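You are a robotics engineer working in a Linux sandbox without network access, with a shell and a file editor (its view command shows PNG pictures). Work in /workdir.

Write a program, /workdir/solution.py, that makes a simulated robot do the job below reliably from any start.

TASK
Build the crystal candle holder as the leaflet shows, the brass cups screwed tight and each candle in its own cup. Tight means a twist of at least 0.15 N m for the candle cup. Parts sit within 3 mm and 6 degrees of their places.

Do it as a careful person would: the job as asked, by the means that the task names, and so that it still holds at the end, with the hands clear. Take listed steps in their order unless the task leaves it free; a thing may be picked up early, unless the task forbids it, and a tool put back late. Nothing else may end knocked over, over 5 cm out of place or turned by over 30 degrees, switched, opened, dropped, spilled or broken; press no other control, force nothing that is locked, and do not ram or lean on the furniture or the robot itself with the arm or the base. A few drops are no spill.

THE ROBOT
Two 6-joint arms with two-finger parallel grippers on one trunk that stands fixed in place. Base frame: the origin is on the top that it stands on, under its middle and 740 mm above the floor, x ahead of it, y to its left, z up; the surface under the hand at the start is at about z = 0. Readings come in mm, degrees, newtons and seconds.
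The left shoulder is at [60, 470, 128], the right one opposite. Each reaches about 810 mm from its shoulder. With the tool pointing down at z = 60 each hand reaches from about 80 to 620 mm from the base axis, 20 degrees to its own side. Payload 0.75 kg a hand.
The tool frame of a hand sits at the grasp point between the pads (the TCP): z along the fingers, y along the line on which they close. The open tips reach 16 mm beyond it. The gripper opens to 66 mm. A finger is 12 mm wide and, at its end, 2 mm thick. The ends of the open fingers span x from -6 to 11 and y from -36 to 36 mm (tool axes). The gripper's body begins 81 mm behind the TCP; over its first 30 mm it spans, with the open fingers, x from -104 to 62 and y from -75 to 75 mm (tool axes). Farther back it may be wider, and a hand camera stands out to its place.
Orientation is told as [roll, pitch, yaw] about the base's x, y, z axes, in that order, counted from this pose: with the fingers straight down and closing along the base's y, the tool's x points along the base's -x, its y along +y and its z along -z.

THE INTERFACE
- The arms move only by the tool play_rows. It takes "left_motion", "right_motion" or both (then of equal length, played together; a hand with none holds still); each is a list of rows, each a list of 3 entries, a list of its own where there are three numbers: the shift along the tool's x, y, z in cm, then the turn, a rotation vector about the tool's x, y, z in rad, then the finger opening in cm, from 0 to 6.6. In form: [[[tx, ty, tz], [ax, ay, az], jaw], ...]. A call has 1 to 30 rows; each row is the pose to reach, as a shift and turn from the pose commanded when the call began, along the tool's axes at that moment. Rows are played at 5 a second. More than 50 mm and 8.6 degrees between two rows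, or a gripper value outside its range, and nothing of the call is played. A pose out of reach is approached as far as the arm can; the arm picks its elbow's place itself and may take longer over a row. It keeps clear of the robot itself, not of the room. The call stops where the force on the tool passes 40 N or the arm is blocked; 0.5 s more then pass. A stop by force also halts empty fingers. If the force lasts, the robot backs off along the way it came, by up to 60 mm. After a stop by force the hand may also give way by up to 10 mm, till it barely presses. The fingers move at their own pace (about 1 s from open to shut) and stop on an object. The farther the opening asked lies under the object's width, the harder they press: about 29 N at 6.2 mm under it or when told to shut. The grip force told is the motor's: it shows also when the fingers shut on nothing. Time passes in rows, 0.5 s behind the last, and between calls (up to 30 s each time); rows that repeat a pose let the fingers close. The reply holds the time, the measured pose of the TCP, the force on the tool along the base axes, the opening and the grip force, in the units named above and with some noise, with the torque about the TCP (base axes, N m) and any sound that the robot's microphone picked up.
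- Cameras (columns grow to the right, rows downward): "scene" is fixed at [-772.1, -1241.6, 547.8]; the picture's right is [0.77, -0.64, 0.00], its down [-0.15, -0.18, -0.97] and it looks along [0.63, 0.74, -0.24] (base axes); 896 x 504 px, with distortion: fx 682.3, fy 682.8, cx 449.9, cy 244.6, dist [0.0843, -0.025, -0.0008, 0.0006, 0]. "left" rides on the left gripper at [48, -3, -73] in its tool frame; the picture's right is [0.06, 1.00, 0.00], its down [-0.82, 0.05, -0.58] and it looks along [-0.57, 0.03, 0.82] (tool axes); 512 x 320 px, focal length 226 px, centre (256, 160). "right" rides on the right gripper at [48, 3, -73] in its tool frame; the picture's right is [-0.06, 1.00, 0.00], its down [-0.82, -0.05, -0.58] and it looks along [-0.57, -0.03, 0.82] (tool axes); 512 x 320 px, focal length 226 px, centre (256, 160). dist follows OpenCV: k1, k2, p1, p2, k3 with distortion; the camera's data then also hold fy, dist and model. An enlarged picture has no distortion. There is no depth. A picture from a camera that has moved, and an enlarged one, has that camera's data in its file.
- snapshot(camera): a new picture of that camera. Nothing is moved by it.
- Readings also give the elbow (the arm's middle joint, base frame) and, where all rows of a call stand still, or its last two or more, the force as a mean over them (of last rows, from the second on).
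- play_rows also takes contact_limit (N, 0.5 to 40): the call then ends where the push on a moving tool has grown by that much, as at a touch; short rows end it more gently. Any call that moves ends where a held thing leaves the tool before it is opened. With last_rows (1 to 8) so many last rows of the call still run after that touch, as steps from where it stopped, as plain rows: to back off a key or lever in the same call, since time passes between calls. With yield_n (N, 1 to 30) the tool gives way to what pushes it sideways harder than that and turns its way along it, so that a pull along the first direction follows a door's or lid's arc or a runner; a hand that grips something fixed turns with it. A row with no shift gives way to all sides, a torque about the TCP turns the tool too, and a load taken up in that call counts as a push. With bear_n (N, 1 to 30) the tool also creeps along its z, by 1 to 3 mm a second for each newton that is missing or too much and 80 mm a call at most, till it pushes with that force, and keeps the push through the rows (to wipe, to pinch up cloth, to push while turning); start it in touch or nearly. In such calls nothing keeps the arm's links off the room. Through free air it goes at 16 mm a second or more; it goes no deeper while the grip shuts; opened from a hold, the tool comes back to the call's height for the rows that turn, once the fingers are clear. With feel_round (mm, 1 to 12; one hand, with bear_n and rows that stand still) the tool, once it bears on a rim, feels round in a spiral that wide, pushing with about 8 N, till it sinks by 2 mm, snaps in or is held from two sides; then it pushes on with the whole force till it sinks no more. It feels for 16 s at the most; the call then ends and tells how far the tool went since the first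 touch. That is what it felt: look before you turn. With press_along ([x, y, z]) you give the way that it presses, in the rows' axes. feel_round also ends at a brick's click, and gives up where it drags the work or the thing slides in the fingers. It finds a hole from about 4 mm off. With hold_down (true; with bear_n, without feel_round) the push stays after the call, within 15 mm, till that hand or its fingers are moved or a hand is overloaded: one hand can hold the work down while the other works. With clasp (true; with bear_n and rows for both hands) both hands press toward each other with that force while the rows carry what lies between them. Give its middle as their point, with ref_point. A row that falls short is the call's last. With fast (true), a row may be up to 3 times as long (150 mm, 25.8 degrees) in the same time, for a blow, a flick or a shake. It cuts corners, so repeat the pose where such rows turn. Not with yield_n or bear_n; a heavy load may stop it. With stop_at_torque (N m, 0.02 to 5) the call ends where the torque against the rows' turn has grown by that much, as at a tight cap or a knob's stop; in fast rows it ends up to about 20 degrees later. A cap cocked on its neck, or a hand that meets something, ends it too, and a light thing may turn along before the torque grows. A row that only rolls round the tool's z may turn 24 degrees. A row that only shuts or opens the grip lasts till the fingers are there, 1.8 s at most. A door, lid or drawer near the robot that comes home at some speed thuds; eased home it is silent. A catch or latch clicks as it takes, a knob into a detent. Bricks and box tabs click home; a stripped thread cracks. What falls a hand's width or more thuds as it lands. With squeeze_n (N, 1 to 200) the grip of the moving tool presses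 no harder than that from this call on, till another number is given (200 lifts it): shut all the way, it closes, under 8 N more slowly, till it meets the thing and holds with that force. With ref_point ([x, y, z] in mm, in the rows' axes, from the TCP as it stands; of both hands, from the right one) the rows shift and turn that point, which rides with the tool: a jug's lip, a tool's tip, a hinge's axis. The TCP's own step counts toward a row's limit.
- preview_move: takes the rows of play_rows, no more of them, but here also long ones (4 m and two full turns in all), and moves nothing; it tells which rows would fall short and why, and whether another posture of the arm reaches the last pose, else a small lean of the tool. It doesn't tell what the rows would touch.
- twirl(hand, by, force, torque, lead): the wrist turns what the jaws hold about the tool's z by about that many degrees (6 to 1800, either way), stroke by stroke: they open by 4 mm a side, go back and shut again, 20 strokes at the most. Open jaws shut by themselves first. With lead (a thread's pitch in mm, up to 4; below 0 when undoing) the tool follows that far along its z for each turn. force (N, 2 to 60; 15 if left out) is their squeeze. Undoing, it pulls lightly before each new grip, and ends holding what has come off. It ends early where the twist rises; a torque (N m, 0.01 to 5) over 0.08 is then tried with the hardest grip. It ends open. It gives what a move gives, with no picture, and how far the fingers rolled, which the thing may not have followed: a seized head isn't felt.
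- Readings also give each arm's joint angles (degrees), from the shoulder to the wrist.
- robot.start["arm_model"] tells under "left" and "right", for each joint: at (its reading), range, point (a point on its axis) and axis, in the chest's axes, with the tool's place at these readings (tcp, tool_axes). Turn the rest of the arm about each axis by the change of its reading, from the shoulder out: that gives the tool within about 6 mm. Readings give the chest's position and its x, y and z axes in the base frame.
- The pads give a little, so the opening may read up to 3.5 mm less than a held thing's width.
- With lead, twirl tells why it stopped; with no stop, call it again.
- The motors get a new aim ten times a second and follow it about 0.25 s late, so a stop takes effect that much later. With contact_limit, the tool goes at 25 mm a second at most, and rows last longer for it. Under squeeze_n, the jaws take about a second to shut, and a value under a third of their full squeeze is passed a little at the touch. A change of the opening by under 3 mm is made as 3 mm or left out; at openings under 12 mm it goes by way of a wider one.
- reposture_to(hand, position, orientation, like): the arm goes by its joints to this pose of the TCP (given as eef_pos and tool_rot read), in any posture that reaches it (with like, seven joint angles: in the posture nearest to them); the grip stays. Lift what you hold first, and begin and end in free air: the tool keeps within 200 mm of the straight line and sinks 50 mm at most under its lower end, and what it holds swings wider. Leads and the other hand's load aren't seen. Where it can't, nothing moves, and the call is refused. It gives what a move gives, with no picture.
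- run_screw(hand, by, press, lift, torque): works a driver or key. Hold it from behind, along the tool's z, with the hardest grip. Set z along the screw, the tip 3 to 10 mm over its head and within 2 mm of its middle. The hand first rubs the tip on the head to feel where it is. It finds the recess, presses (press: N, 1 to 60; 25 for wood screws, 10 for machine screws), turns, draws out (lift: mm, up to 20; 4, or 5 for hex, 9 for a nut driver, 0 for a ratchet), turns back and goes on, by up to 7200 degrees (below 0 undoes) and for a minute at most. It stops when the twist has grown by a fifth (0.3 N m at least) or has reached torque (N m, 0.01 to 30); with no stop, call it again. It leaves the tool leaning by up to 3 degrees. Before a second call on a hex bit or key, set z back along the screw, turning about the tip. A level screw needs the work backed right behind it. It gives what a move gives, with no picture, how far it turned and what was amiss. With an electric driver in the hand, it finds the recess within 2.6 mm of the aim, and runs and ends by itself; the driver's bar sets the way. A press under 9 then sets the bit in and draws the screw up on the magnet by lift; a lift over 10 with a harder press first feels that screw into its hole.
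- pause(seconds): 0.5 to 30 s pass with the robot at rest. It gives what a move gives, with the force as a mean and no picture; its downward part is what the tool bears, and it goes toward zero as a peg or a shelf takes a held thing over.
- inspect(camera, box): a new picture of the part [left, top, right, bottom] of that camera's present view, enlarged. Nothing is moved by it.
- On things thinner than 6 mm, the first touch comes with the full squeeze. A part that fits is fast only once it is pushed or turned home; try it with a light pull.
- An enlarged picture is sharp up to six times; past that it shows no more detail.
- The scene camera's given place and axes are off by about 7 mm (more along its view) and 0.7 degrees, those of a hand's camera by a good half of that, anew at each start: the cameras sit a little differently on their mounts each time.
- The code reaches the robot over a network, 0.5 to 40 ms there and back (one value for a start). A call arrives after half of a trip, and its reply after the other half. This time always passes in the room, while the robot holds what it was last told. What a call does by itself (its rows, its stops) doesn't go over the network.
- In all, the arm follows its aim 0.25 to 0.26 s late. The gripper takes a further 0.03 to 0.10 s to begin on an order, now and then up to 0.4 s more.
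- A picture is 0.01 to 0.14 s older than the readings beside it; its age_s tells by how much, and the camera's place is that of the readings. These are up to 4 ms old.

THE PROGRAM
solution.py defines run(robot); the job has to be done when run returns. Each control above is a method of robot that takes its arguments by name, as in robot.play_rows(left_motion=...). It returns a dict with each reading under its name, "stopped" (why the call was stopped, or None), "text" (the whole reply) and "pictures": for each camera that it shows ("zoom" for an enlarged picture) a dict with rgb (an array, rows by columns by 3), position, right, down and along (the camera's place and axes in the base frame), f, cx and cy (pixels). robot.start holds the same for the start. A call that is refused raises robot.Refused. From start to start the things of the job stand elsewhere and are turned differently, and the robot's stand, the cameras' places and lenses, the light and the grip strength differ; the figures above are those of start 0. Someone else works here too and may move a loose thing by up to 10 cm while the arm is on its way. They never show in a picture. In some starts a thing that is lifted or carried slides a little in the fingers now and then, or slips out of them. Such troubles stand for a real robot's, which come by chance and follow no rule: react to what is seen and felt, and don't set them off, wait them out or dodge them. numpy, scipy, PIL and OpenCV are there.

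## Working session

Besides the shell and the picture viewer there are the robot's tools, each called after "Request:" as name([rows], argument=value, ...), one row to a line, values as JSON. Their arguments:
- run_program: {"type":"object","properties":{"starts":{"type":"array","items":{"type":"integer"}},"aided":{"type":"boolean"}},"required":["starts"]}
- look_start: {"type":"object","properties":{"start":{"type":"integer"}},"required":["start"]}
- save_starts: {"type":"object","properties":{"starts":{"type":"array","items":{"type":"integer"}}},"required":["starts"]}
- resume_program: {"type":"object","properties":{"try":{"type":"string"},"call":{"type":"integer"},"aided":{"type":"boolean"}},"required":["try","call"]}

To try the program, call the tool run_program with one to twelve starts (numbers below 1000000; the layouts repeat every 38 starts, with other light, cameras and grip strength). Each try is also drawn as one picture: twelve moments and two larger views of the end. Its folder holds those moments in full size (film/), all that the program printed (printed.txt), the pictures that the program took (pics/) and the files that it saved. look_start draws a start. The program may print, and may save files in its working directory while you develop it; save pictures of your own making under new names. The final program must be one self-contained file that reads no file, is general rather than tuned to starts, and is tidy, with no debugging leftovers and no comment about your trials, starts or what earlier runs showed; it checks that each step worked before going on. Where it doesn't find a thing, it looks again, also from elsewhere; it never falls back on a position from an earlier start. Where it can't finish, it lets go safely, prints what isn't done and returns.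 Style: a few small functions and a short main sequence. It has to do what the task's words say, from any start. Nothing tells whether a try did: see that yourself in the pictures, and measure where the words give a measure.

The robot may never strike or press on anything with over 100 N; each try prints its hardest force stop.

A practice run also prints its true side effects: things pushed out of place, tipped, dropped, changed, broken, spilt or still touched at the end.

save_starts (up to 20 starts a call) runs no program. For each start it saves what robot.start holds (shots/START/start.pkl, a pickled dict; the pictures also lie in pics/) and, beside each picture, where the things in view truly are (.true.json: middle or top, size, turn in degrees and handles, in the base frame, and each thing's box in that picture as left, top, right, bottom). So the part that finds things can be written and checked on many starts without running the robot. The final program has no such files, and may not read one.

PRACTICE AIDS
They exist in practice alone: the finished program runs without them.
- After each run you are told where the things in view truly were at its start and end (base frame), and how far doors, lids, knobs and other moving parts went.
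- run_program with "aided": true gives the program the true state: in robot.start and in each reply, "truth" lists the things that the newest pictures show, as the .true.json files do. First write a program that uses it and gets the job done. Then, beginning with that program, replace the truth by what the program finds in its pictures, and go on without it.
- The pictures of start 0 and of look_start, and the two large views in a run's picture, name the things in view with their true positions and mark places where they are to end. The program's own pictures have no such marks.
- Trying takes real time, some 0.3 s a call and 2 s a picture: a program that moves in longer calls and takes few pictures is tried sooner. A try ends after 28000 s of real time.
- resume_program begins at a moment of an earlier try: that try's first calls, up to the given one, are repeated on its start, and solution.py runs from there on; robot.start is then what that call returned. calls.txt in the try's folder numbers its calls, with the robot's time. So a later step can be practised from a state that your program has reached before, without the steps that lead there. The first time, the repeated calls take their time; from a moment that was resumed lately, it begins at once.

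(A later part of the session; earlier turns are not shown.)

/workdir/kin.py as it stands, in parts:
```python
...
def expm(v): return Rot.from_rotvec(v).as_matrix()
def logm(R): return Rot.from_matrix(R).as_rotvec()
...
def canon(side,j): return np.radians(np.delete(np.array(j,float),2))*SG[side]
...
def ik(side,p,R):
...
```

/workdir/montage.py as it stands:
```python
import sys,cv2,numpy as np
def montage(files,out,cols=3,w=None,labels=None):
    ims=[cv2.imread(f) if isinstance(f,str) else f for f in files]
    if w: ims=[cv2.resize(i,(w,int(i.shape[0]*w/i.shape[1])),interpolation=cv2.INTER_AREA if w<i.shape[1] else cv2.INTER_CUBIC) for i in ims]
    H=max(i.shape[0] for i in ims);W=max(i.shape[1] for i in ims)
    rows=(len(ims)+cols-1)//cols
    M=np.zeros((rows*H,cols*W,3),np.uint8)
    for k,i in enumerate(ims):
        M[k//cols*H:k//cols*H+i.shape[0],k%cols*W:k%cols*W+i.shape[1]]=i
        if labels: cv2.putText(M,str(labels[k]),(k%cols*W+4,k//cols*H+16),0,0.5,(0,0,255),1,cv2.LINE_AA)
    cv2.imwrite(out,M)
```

```bash
cd /workdir; ls runs/006_start5; grep -n -i -B1 -A1 "block\|stop" runs/006_start5/calls.txt | head; python3 - <<'E'
from kin import *
from montage import *
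import pickle
np.set_printoptions(precision=1,suppress=True,linewidth=200)
for st in (5,16):
  L=pickle.load(open(f'runs/006_start{st}/log.pkl','rb'))
  for i,l in enumerate(L):
    s=l['side']; r=l['r']
    q=ik(s,*l['cmd']); qm=canon(s,r[s+'_joint angles'])
    if st==5 or l['r0']['stopped']: print(i,s,np.degrees(q),np.degrees(qm-q),np.array(r[s+'_eef_pos'])-l['cmd'][0],r[s+'_elbow'],l['r0']['stopped'] is not None)
L=pickle.load(open(f'runs/006_start5/log.pkl','rb'))
def mos(l):
    t=[x['rgb'] for x in l['tiles']]
    return np.hstack([np.vstack(t[:2]),np.vstack(t[2:])])[...,::-1].copy()
montage([mos(l) for l in L[::8]],'v/m.png',3,640)
print(L[0]['tiles'][0]['truth'])
E
```

```text
calls.txt
film
film.png
log.pkl
pics
printed.txt
solution.py
0 left [-61.4   2.1  78.7  12.1 114.9  52.9] [ 0.   0.2  1.  -0.2 -0.2 -0.3] [-1.2  1.1 -5.7] [94.0, 407.0, 425.0] False
1 left [-10.8  -5.5  97.4 -18.3  97.5  53.3] [-0.2  1.3  0.1  0.2  0.  -0.1] [ 1.4 -0.8 -6.8] [96.8, 463.1, 432.1] False
2 left [-105.6  -46.   116.9   29.2   87.5   18.4] [13.2  6.2 -3.2 -6.9  2.4  4.6] [ 20.6  -2.6 -12.9] [65.9, 615.9, 397.0] True
3 left [-29.5 -19.2 102.1   5.7  69.3 119.7] [ 3.1  3.3  0.6  5.7  5.3 -4.4] [  7.5  39.4 -28.4] [38.0, 481.0, 432.9] False
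4 left [-77.6   3.6  70.8  19.7 118.4  75.8] [ 8.   5.7 -0.1 -2.4  3.2  0.5] [ 35.4   9.9 -31.2] [98.1, 368.9, 414.0] False
5 left [-43.4 -30.2 132.7  -6.   71.9   0.3] [ 3.7  2.5  0.   2.6  5.6 -5.9] [  0.7  27.7 -10.2] [-7.1, 526.1, 421.0] False
6 left [-59.4 -43.7 123.8  15.4  78.2  13.8] [ 3.9  5.4 -2.4  0.5  7.  -2.6] [  8.5  16.6 -10.5] [-19.2, 585.0, 400.0] False
7 left [-66.9 -27.4 108.5  22.   61.3  31.3] [ 6.4  5.2 -0.5 -0.7  5.3 -0.9] [ 31.3  21.8 -36.4] [31.0, 521.0, 428.0] False
8 left [-58.3 -52.1 137.9   1.2  69.2 -60. ] [ 1.9  6.6 -4.1  2.5  8.8 -7.2] [ 7.9 15.4 -3.6] [-35.0, 613.8, 381.1] True
9 left [-51.7  11.3  67.8  -5.7 111.8  13.6] [ 5.6  6.8 -0.8  0.7  4.6 -3.4] [ 32.2  23.9 -36.7] [163.9, 362.0, 395.0] False
10 left [-16.3 -47.5 111.  -15.6 100.1  80.2] [-13.1   7.6  -6.6  10.7   4.8 -18.5] [11.6 -3.2  6.3] [-68.1, 541.9, 396.1] False
11 left [-39.5  -6.8  85.3   5.  107.8  88.6] [ 3.8  6.7 -2.4  2.8  6.3 -4. ] [ 18.2  20.9 -18.8] [108.2, 434.9, 427.9] False
12 left [-60.   11.1  60.5   2.6 118.8  82.8] [ 6.7  8.4 -3.  -0.3  5.6 -1.6] [ 40.6  14.5 -36.7] [153.1, 344.8, 391.2] False
13 left [-70.4   2.1  78.1   7.7 102.9   9. ] [ 7.5  9.1 -3.7 -1.5  5.9 -0.4] [ 41.2   9.1 -37.8] [112.9, 365.9, 410.9] False
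14 left [ 32.1 -54.8 123.4 -49.8 105.8 154.7] [-30.5   2.1  -6.8  21.  -14.3 -29. ] [10.6 -1.2  5.7] [-141.9, 464.0, 357.1] False
15 left [-48.5   1.4  76.    1.7 102.4 -39.8] [ 5.1  7.4 -2.2  1.8  5.8 -2.6] [ 29.8  23.8 -33.6] [136.1, 397.9, 415.1] False
16 left [-50.   27.3  30.5  -0.1 119.9 -95.3] [ 6.   8.9 -4.   1.9  3.1 -1.5] [ 52.7  22.6 -54.4] [222.0, 313.0, 335.1] False
17 left [-47.4  21.8  51.6  -6.1 116.4 -34.6] [ 5.6  8.1 -1.2  1.6  4.2 -3.1] [ 38.4  28.1 -51.8] [209.9, 336.0, 358.0] False
18 left [-64.  -13.1  90.9   3.8 112.    7.6] [ 6.6  9.  -4.3 -1.1  6.6 -2.1] [ 29.1   0.9 -16.4] [80.9, 438.0, 431.9] False
19 left [-31.4 -24.9  95.4  -9.4 102.3  29.4] [-0.9  8.  -5.3  5.3  6.4 -8.4] [20.7  4.1 -9.6] [34.1, 485.9, 432.0] False
20 left [-59.9 -14.8 100.2  16.2  92.3  89.3] [ 5.9  7.1 -3.3 -0.1  6.9 -1.3] [ 22.3  18.7 -17.9] [71.0, 455.0, 433.1] False
21 left [-38.5   8.2  70.   -9.3  97.3  48.6] [ 4.6  6.5 -1.2  3.6  4.8 -3.7] [ 29.9  34.4 -41.7] [171.0, 394.8, 403.0] False
22 left [-50.6  31.3  29.1 -10.4 114.6 -47.2] [ 6.1  9.7 -5.4  1.4  6.5 -2.3] [ 50.4  30.4 -58.6] [233.0, 300.1, 315.2] False
23 left [-54.1  -2.1  84.6  -9.4  67.1 -40.6] [ 5.9  8.4 -2.6  2.5  5.4 -3.9] [ 50.1  23.  -57.6] [121.0, 400.9, 420.0] False
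24 left [-10.9 -35.1 138.9 -19.1  55.4 112.6] [  0.3   0.6  -2.4  12.2   7.2 -13.2] [-8.  35.5 -2.6] [-58.7, 492.1, 409.0] False
25 left [-46.2  13.8  57.3  -6.4 112.6 -91.7] [ 5.5  7.3 -1.8  1.8  4.8 -2.6] [ 37.5  26.8 -41.5] [184.0, 362.9, 386.9] False
26 left [ -69.3   -0.9   88.3   23.4   53.6 -166.3] [ 7.2  8.3 -2.5 -2.6  5.5  1.6] [ 54.7  21.5 -65.4] [106.1, 384.0, 418.0] False
27 left [-59.  -12.1  83.6  -1.3 112.6  38.4] [ 5.4  9.5 -4.3 -0.1  6.4 -3.3] [ 32.   -1.3 -22.7] [87.1, 433.0, 430.2] False
28 left [-55.6 -34.5 115.1   9.1  86.4 -62.4] [ 3.4  8.1 -4.7  1.1  8.1 -3.2] [14.5  8.9 -7.4] [11.1, 532.9, 423.1] False
29 left [-56.5   8.7  74.1   2.8  54.9 137.2] [ 6.   7.  -0.8  2.2  5.3 -2.7] [ 53.2  35.6 -70.6] [148.1, 363.0, 400.8] False
30 left [-55.  -23.3  99.1  -2.3  76.6  19.5] [ 4.3  8.9 -4.6  2.6  6.6 -4. ] [ 37.2   7.1 -29.9] [49.2, 482.9, 432.9] False
31 left [-29.  -26.5 115.3  11.1  67.6  83.8] [ 1.1  5.5 -3.1  6.5  8.9 -5. ] [  4.9  29.6 -12.7] [14.1, 494.0, 429.0] False
32 left [-55.6  13.1  63.4  -5.1 119.3 -20.7] [ 6.3  7.3 -1.1  0.1  4.7 -2.8] [ 36.7  19.2 -36.3] [165.2, 348.0, 388.0] False
33 left [-15.2 -34.1 109.3  -4.6  73.4  83.4] [ -4.1   6.   -5.2  11.5   8.4 -10.7] [ 8.6 17.2 -6.6] [-23.9, 498.9, 421.2] False
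34 left [-22.7 -58.6 140.  -17.1  78.7 -45.5] [-10.    4.9  -5.3  10.6   5.7 -18.9] [ 0.3 12.2  8.1] [-114.0, 581.0, 353.9] False
35 left [-37.3  -8.2  87.3 -17.2  82.   87.6] [ 3.5  6.5 -2.2  5.3  4.9 -6.1] [ 32.5  26.1 -38.1] [102.2, 441.9, 429.9] False
36 right [ 105.1  -43.3  115.5  -32.2   91.7 -105.6] [-0.8 -0.1  0.5  1.1 -0.3 -0.3] [-0.5 -1.2 -4.3] [100.1, -627.9, 386.9] False
37 right [ 66.8  17.9  51.8 -14.   93.3 -40.6] [ 0.  -0.1  2.3  0.5 -0.6 -0.2] [ -2.7  -0.7 -11.9] [118.0, -334.0, 396.2] False
38 right [  56.3  -20.6  100.   -21.6   70.1 -100.6] [-0.1  0.8  1.1  0.7 -0.4  0.3] [ -0.9   2.8 -11.5] [35.2, -508.1, 430.1] False
39 right [ 54.3  17.8  60.4  10.6  88.1 127.6] [ 0.2  0.1  2.   0.4 -0.6 -0.6] [ -4.3  -0.1 -11.9] [146.0, -348.9, 395.0] False
40 right [ 41.  -26.  104.2   8.8  82.7  98.5] [-0.5  0.7  0.6  0.8  0.2 -0.5] [-0.1  0.3 -7.4] [3.9, -518.2, 425.0] False
41 right [   6.5  -34.2  123.2   21.8   72.9 -139.6] [-0.   0.9  0.7  0.1 -0.1 -0.5] [-0.2  0.2 -7.3] [-54.1, -483.1, 410.9] False
42 right [ 35.2 -49.6 125.7  16.8  70.5  10.6] [-1.7  0.4  0.5  1.4  0.8 -2.1] [ 0.2 -1.9 -5.1] [-97.0, -574.1, 369.1] False
43 right [  57.8    7.    74.    -1.2  108.3 -148. ] [-0.4  0.1  1.7  0.6 -0.7  0.1] [-0.6 -1.8 -8.4] [111.9, -389.1, 417.9] False
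44 right [ 63.2 -46.3 125.4  12.2  72.7  -7.3] [-1.3  0.4  0.5  1.4  0.6 -2.3] [-0.5 -1.1 -4.3] [-22.3, -624.0, 379.1] False
45 right [ 69.8   8.1  72.1 -10.2  75.1  -2.1] [-0.5 -0.   1.9  1.1 -0.5 -0.8] [ -0.6  -2.9 -12.2] [95.9, -375.0, 417.0] False
46 right [ 22.1 -20.3  93.6  13.8 105.7 -35.5] [-0.3  0.9  0.6  0.1 -0.1 -0.7] [ 2.6 -0.  -6.6] [20.0, -486.1, 430.9] False
47 right [ 62.9  13.1  61.8 -17.6  93.1 146.2] [-0.3  0.4  1.2  1.  -0.1 -0.6] [ -1.4  -0.3 -10.9] [119.1, -356.2, 405.9] False
48 right [ 71.3 -33.8 118.9 -21.3  56.4 -87.6] [-0.7  0.5  0.7  1.  -0.1 -0.4] [ 0.7 -0.7 -8.5] [21.7, -577.9, 410.9] False
49 right [ 70.    6.8  73.2  -5.3 104.4  68.1] [ 0.1  0.2  1.5  0.4 -0.5 -0.7] [-2.6 -0.6 -9. ] [92.8, -379.9, 418.9] False
50 right [  8.5  -2.1  80.2  18.2 109.6 -94.3] [ 0.2  1.4  0.7 -0.2 -0.5  0.1] [  3.8   1.7 -11.4] [115.2, -461.1, 429.1] False
51 right [ 87.9 -33.7 116.  -28.8  69.4 -45. ] [-0.7  0.4  0.5  1.1  0.1 -0.9] [-0.6 -0.6 -6.5] [53.8, -585.2, 412.0] False
52 right [ 27.  -11.8  96.8  21.   80.2  67.7] [-0.   0.5  1.4  0.3 -0.1 -1.1] [ -2.3  -0.4 -10.6] [60.0, -470.1, 433.9] False
53 right [ 53.2   5.8  78.1   7.8  52.9 -92.3] [-0.1  0.3  1.9  0.5 -0.4 -0.1] [ -1.5  -1.8 -15.5] [115.0, -396.9, 419.9] False
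54 right [  31.5   -9.1   95.1   19.9   92.7 -116.8] [-0.1  1.1  0.9  0.2 -0.5 -0.4] [  1.1   1.3 -10.6] [75.0, -461.0, 432.9] False
55 right [34.1  5.9 66.4 19.1 92.6 15. ] [-0.4  0.5  1.5  0.4  0.  -0.9] [  0.3  -1.9 -12.1] [137.0, -419.0, 420.1] False
56 right [ 16.   -8.2 102.7  16.9  90.8 -62.1] [ 0.2  1.5  0.3  0.3  0.1 -0.1] [-0.4  2.4 -8.9] [82.9, -463.2, 432.9] False
57 right [ 57.2  -1.7  83.8   0.6  92.7 134.3] [-0.4  0.2  1.6  0.7 -0.2 -0.9] [-1.3 -2.8 -9.4] [88.0, -427.0, 430.0] False
58 right [ 73.5   7.8  72.8 -16.6  81.2 -77. ] [-0.4  0.2  1.5  0.8 -0.2  0.1] [ -0.7  -2.4 -11.9] [89.1, -373.0, 416.9] False
59 right [ 58.1 -12.7  98.5  18.9  52.5  85.6] [-0.1  1.2  0.7  0.8  0.2 -1.2] [ -0.8   2.4 -13.4] [58.9, -471.0, 433.9] False
60 right [   8.6  -21.6  118.3   21.6   76.1 -128.6] [ 0.1  0.9  0.6  0.1 -0.1 -0.3] [-1.   0.5 -7.2] [10.1, -478.0, 430.1] False
61 right [ 19.5 -17.6 106.6  18.5  76.4 -62.8] [-0.3  0.8  0.5  0.2  0.1 -0.1] [ 0.6 -1.2 -7.2] [32.0, -480.0, 432.2] False
62 right [ 73.    3.3  84.5 -24.9  67.5 134.5] [-0.4  0.   1.8  1.3 -0.6 -0.9] [ -1.6  -3.3 -13. ] [83.0, -396.9, 424.0] False
63 right [ 56.4 -44.2 118.3  -5.7  81.    8.4] [-0.8  0.4  0.7  1.1 -0.4 -0.8] [ 0.2  1.  -4.9] [-33.1, -606.0, 386.0] False
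64 right [ 56.3 -17.2 103.4   3.5  52.6 -17.2] [ 0.   0.4  1.2  0.8  0.3 -0.1] [ -3.4  -0.6 -12.4] [43.9, -495.1, 431.9] False
65 right [ 65.2 -18.4  94.6 -11.3  90.8   7.2] [-0.6  0.7  1.4  0.9 -0.3 -0.8] [  0.    0.1 -12.2] [44.9, -500.8, 432.0] False
66 right [ 68.5 -32.7 115.2 -15.2  88.7 -46.1] [-0.8  0.5  0.6  0.9 -0.5 -0.7] [ 0.2  0.6 -6. ] [17.8, -571.1, 414.0] False
67 right [ 58.5 -33.3 109.2  16.6  74.5 117.3] [-0.4  0.6  1.3  0.9  0.2 -1.1] [ -1.   -1.  -11.2] [0.9, -564.9, 413.0] False
68 right [ 67.8  -6.9  92.  -17.3  90.3 -25.8] [-0.5  0.1  1.4  1.  -0.4  0. ] [-1.2 -2.5 -9.8] [69.1, -447.8, 433.0] False
69 right [  73.2   23.    46.1  -13.1  107.9 -119.9] [-0.3  0.1  2.   0.6 -0.8  0.4] [ -0.1  -0.3 -11.3] [111.0, -305.0, 381.1] False
70 right [30.7 -7.9 84.  16.4 81.  84.7] [-0.1  1.3  0.9  0.6 -0.  -1.1] [  1.6   2.7 -13.8] [80.9, -456.9, 432.9] False
71 right [  85.4  -49.   123.9  -21.2   82.5 -105.2] [-1.2 -0.1  0.7  1.2 -0.5 -0.8] [-0.7 -0.9 -4.6] [40.9, -657.1, 368.8] False
2 left [-105.6  -46.   116.9   29.2   87.5   18.4] [ 38.4  17.3 -10.8 -19.3   7.3  13.3] [ 73.   -2.3 -25.4] [24.2, 553.8, 420.2] True
8 left [-58.3 -52.1 137.9   1.2  69.2 -60. ] [17.6 15.9 -8.9 -2.2 17.9 -5.8] [27.5 39.8 -8.7] [-37.9, 554.1, 405.1] True
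[{'name': 'crystal ball', 'centre': [463.0, 264.0, 28.0], 'size': [45.0, 45.0, 38.0], 'yaw': 111.0, 'tilt': 0, 'foot_top_z': [9.0, 47.0]}, {'name': 'spool spacer', 'centre': [124.0, 17.0, 7.0], 'size': [26.0, 26.0, 14.0], 'yaw': -34.0, 'tilt': 0, 'foot_top_z': [0.0, 14.0]}, {'name': 'crystal ball', 'centre': [108.0, 122.0, 19.0], 'size': [45.0, 45.0, 38.0], 'yaw': -103.0, 'tilt': 0, 'foot_top_z': [0.0, 38.0]}, {'name': 'drip dish', 'centre': [79.0, -81.0, 7.0], 'size': [54.0, 54.0, 14.0], 'yaw': -133.0, 'tilt': 0, 'foot_top_z': [0.0, 14.0]}, {'name': 'green candle', 'centre': [270.0, -7.0, 59.0], 'size': [21.0, 21.0, 90.0], 'yaw': -90.0, 'tilt': 0, 'foot_top_z': [14.0, 104.0]}, {'name': 'crystal ball', 'centre': [90.0, 314.0, 19.0], 'size': [45.0, 45.0, 38.0], 'yaw': -172.0, 'tilt': 0, 'foot_top_z': [0.0, 38.0]}, {'name': 'spool spacer', 'centre': [287.0, 120.0, 16.0], 'size': [26.0, 26.0, 14.0], 'yaw': 78.0, 'tilt': 0, 'foot_top_z': [9.0, 23.0]}, {'name': 'crystal ball', 'centre': [262.0, 461.0, 19.0], 'size': [45.0, 45.0, 38.0], 'yaw': -160.0, 'tilt': 0, 'foot_top_z': [0.0, 38.0]}, {'name': 'spool spacer', 'centre': [395.0, 280.0, 16.0], 'size': [26.0, 26.0, 14.0], 'yaw': 145.0, 'tilt': 0, 'foot_top_z': [9.0, 23.0]}, {'name': 'crystal ball', 'centre': [379.0, 344.0, 28.0], 'size': [45.0, 45.0, 38.0], 'yaw': -36.0, 'tilt': 0, 'foot_top_z': [9.0, 47.0]}, {'name': 'drip dish', 'centre': [327.0, -147.0, 16.0], 'size': [54.0, 54.0, 14.0], 'yaw': -173.0, 'tilt': 0, 'foot_top_z': [9.0, 23.0]}, {'name': 'cream candle', 'centre': [270.0, -52.0, 59.0], 'size': [21.0, 21.0, 90.0], 'yaw': -90.0, 'tilt': 0, 'foot_top_z': [14.0, 104.0]}, {'name': 'crystal ball', 'centre': [408.0, 463.0, 19.0], 'size': [45.0, 45.0, 38.0], 'yaw': 26.0, 'tilt': 0, 'foot_top_z': [0.0, 38.0]}, {'name': 'drip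 dish', 'centre': [450.0, -130.0, 16.0], 'size': [54.0, 54.0, 14.0], 'yaw': -90.0, 'tilt': 0, 'foot_top_z': [9.0, 23.0]}, {'name': 'pink candle', 'centre': [270.0, 38.0, 59.0], 'size': [21.0, 21.0, 90.0], 'yaw': -90.0, 'tilt': 0, 'foot_top_z': [14.0, 104.0]}, {'name': 'candle cup', 'centre': [608.0, -167.0, 17.0], 'size': [30.0, 30.0, 34.0], 'yaw': -43.0, 'tilt': 0, 'foot_top_z': [0.0, 34.0]}]
```

View /workdir/v/m.png

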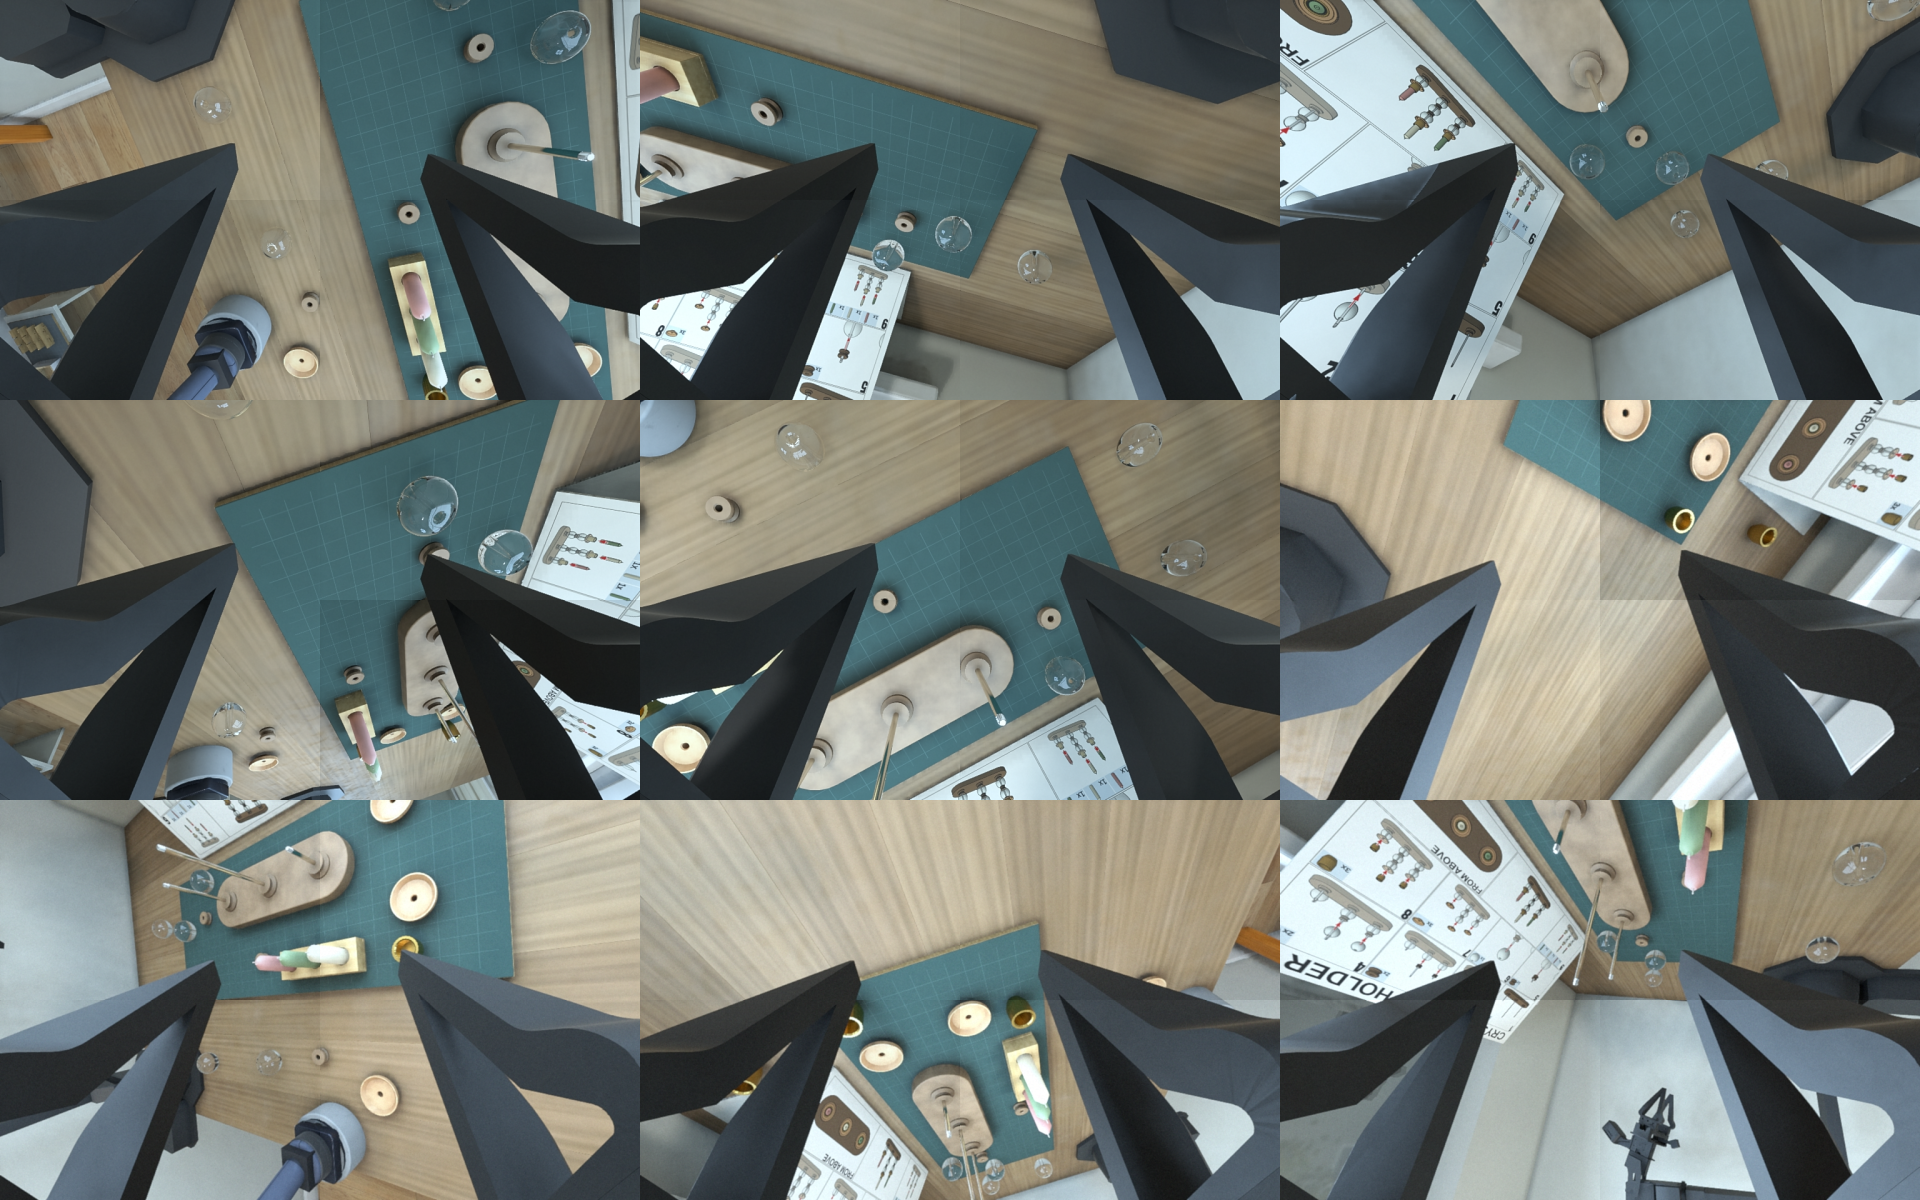

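```bash
cd /workdir; cat > off1.py <<'E'
from kin import *
from montage import *
import pickle
from scipy.optimize import least_squares
np.set_printoptions(precision=2,suppress=True,linewidth=200)
def cam(t): return np.array(t['position']),np.c_[t['right'],t['down'],t['along']]
def segs(t):
    g=cv2.cvtColor(t['rgb'],cv2.COLOR_RGB2GRAY).astype(np.float32)
    g=cv2.GaussianBlur(g,(0,0),0.8)
    h=np.clip(128+(np.log(g+8)-cv2.GaussianBlur(np.log(g+8),(0,0),6))*900,0,255).astype(np.uint8)
    l=cv2.createLineSegmentDetector().detect(h)[0]
    if l is None: return np.zeros((0,2,3))
    l=l.reshape(-1,2,2); l=l[np.linalg.norm(l[:,0]-l[:,1],axis=1)>20]
    return np.concatenate([(l+0.5-[t['cx'],t['cy']])/t['f'],np.ones((len(l),2,1))],2)
def manhattan(S,R0):
    S=S/np.linalg.norm(S,axis=2,keepdims=True)
    n=np.cross(S[:,0],S[:,1]); ln=np.linalg.norm(n,axis=1); n/=ln[:,None]
    R=R0
    for sc in (0.05,0.025,0.012,0.006,0.004):
        for it in range(6):
            nw=n@R.T; k=np.abs(nw).argmin(1); e=nw[np.arange(len(n)),k]
            w=ln**1.0/(1+(e/sc)**2)**2
            J=np.cross(nw,np.eye(3)[k])
            R=expm(-np.linalg.solve(J.T@(J*w[:,None])+1e-4*np.eye(3),J.T@(w*e)))@R
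    return R,np.bincount(k,w,3)
def ortho(tiles,C,R,z,box=(0,700,-450,600),res=1.0):
    xs=np.arange(box[1],box[0],-res); ys=np.arange(box[3],box[2],-res)
    P=np.stack(list(np.meshgrid(xs,ys,indexing='ij'))+[np.full((len(xs),len(ys)),z)],-1)
    c=((P-C)@R).astype(np.float32); out=np.zeros(P.shape,np.uint8)
    for t in tiles:
        u=(c[...,0]/c[...,2]*t['f']+t['cx']-.5).astype(np.float32); v=(c[...,1]/c[...,2]*t['f']+t['cy']-.5).astype(np.float32)
        m=(c[...,2]>0)&(u>-.5)&(u<511.5)&(v>-.5)&(v<319.5)
        out[m]=cv2.remap(t['rgb'],u,v,cv2.INTER_LINEAR,borderMode=cv2.BORDER_REPLICATE)[m]
    return out
if __name__=='__main__':
  L=pickle.load(open(f'runs/006_start5/log.pkl','rb'))
  O=[]
  for i,l in enumerate(L):
    C,R0=cam(l['tiles'][0]); S=np.concatenate([segs(t) for t in l['tiles']])
    R,w=manhattan(S,R0)
    if i%3==0: print(i,l['side'],len(S),np.degrees(logm(R@R0.T)),w)
    if i in(4,16,32,43,57,65): O.append(ortho(l['tiles'],C,R,9.)[...,::-1].copy())
  montage(O,'v/m.png',2,900)
E
python3 off1.py
```

```text
0 left 946 [ 1.24  3.06 -0.43] [3.05 9.32 0.63]
3 left 805 [-0.2   2.71 -0.19] [ 0.75 10.57  0.27]
6 left 830 [ 1.27  2.26 -0.36] [ 1.7  12.62  0.17]
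9 left 973 [-0.04  3.01 -1.  ] [3.55 8.55 0.81]
12 left 860 [ 0.87  3.3  -0.9 ] [ 2.34 11.12  0.33]
15 left 889 [ 0.26  2.96 -0.87] [3.04 9.22 0.68]
18 left 794 [ 1.21  0.01 -0.67] [ 0.25 11.25  0.59]
21 left 869 [-0.63  2.83 -1.14] [2.1  9.03 0.66]
24 left 792 [-1.2   2.42 -0.71] [5.32 7.23 0.32]
27 left 1029 [ 0.96  2.92 -1.13] [ 1.71 10.    0.66]
30 left 898 [ 0.88  2.53 -1.21] [ 1.56 11.08  1.08]
33 left 769 [-0.39  2.65 -0.88] [ 1.5  10.02  0.4 ]
36 right 696 [ 1.74 -0.5  -0.57] [0.25 9.03 0.17]
39 right 607 [-5.08  4.47  0.23] [0.01 9.47 0.95]
42 right 623 [-5.97 -4.22 -0.37] [0.76 8.36 2.17]
45 right 461 [-2.77  6.93  0.67] [0.06 3.53 0.99]
48 right 591 [-1.97 -7.14  1.23] [1.2  5.03 0.36]
51 right 520 [-0.17 -7.36  0.74] [1.12 3.92 0.66]
54 right 604 [-6.99 -3.96  0.79] [0.78 5.59 0.57]
57 right 698 [-4.09 -5.79  0.5 ] [0.24 7.99 1.23]
60 right 535 [-7.83 -1.22  2.19] [1.8  5.64 0.26]
63 right 595 [-3.99 -6.52 -0.65] [0.68 9.91 1.12]
66 right 563 [-2.8  -3.83  0.62] [0.17 4.19 0.1 ]
69 right 673 [-2.2  -6.81 -1.33] [0.58 7.21 0.79]
```

View /workdir/v/m.png

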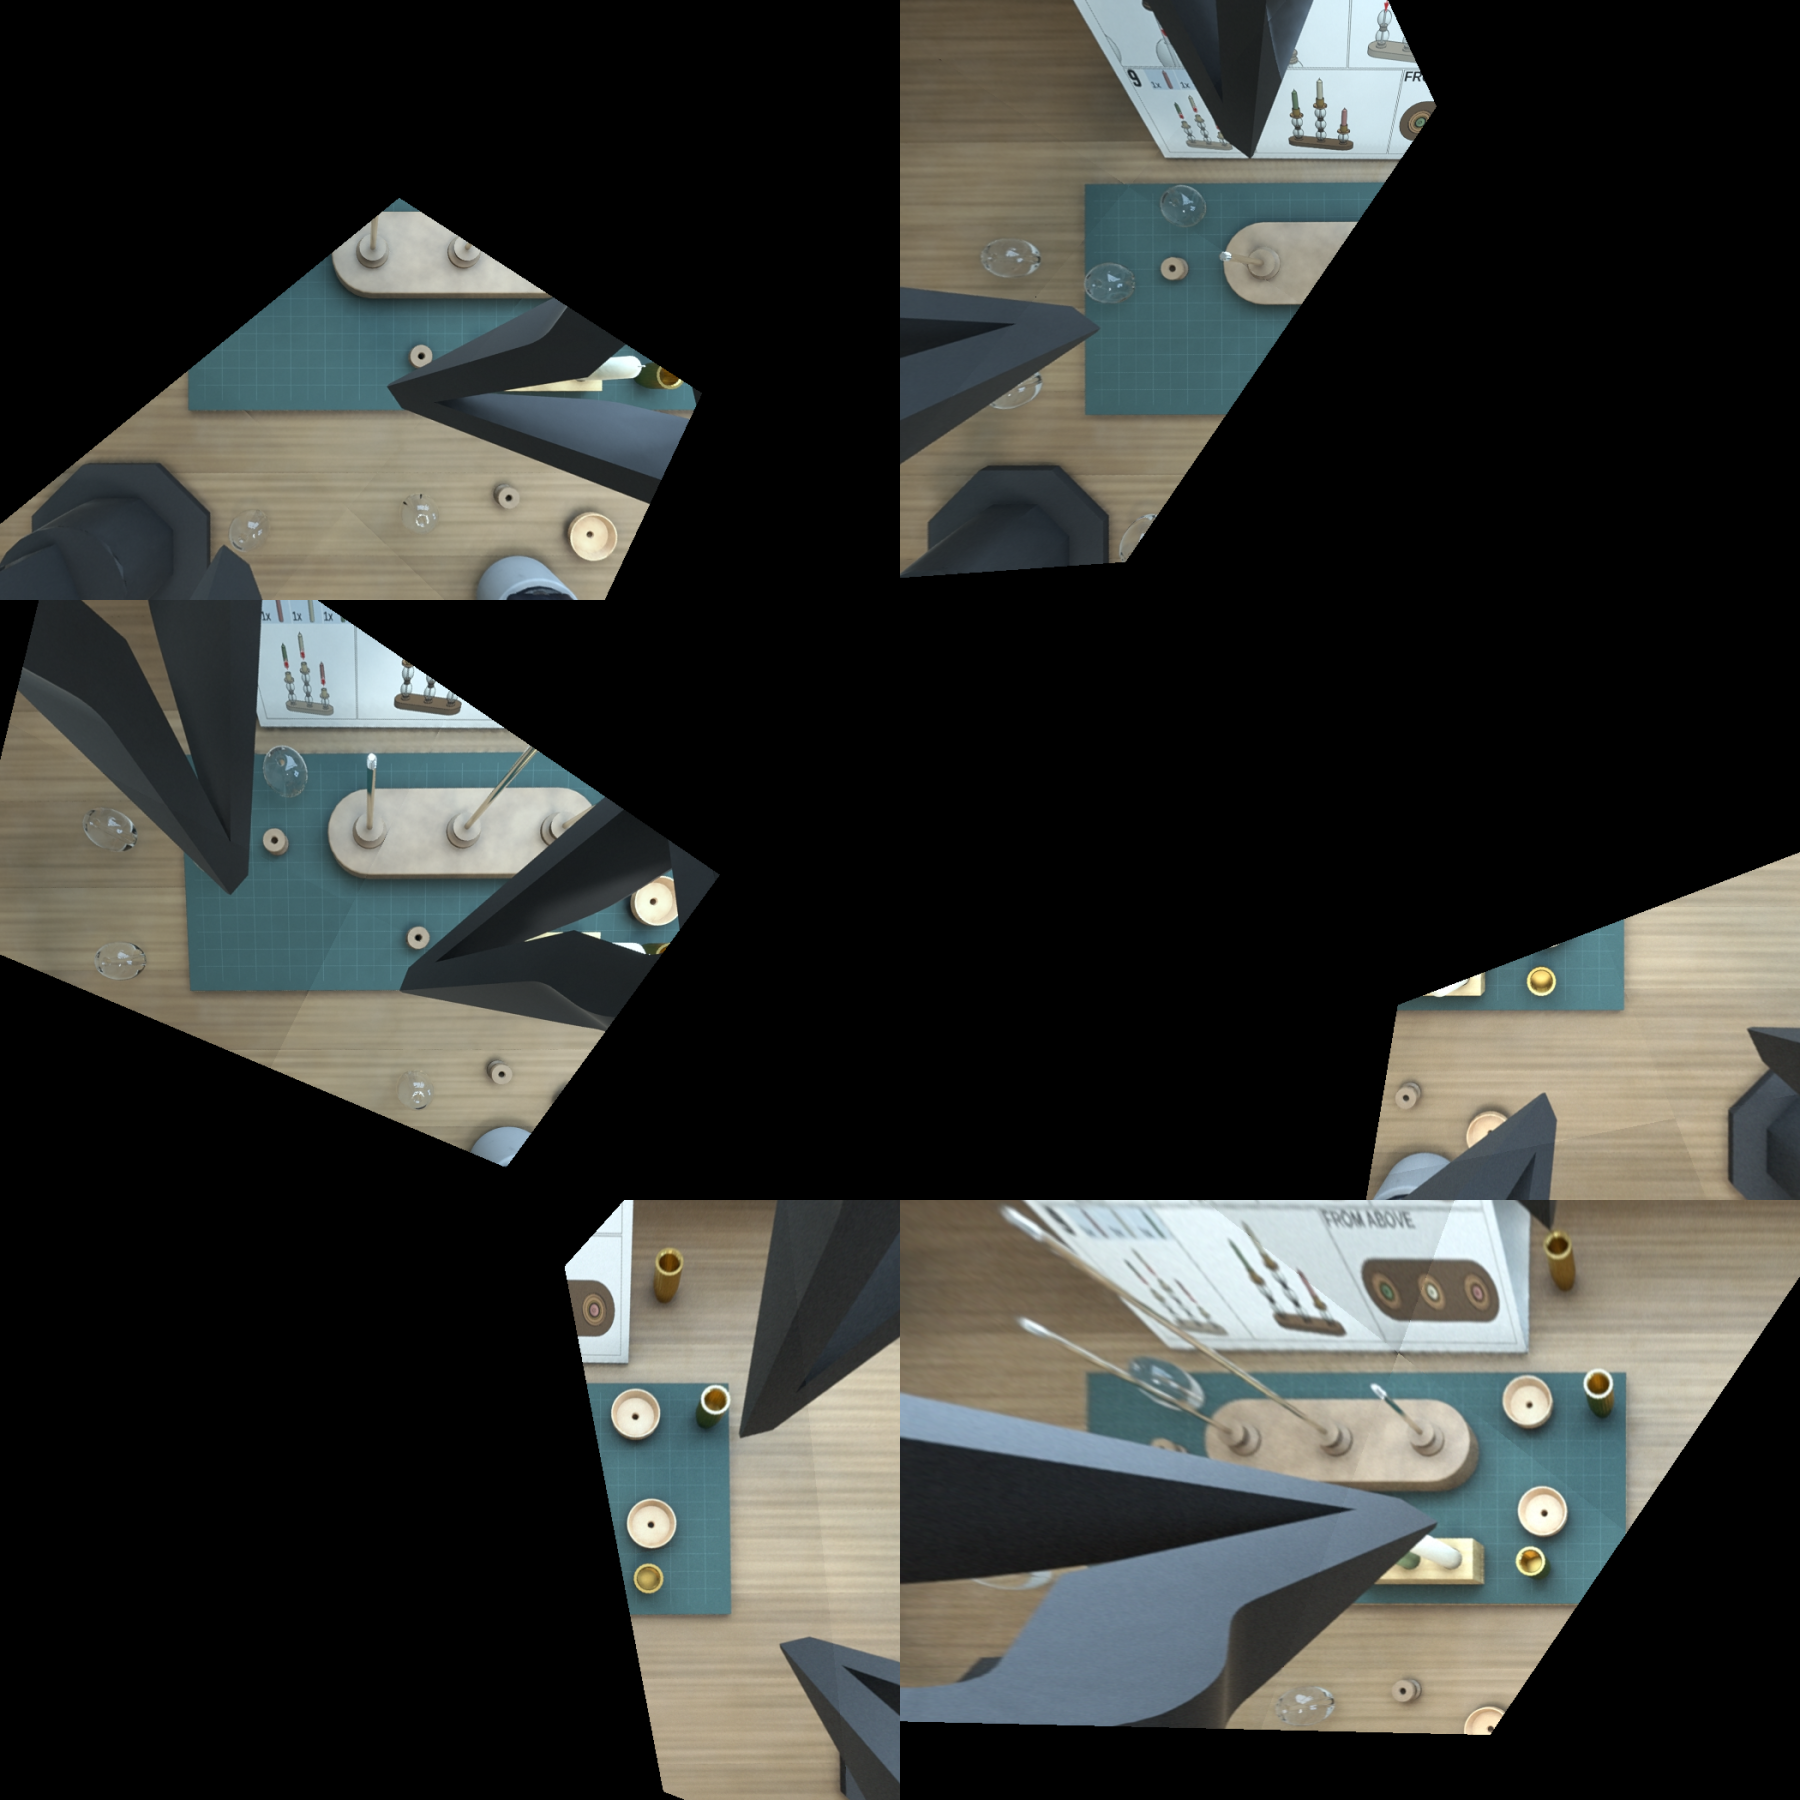

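```bash
cd /workdir; cat > t.py <<'E'
from off1 import *
L=pickle.load(open(f'runs/006_start5/log.pkl','rb'))
O=[]
for i in (16,43,57,15):
    l=L[i];C,R0=cam(l['tiles'][0]); S=np.concatenate([segs(t) for t in l['tiles']])
    R,w=manhattan(S,R0)
    o=ortho(l['tiles'],C,R,9.,(200,520,-300,420),0.5)
    g=np.log(o[...,0].astype(np.float32)+o[...,1]+10)
    h=np.clip(128+(g-cv2.GaussianBlur(g,(0,0),6))*1500,0,255).astype(np.uint8)
    O.append(cv2.cvtColor(h,cv2.COLOR_GRAY2BGR))
montage([np.where(O[2]!=128,O[2],O[0]),O[3]],'v/m.png',1)
E
python3 t.py
```

```text
(no output)
```

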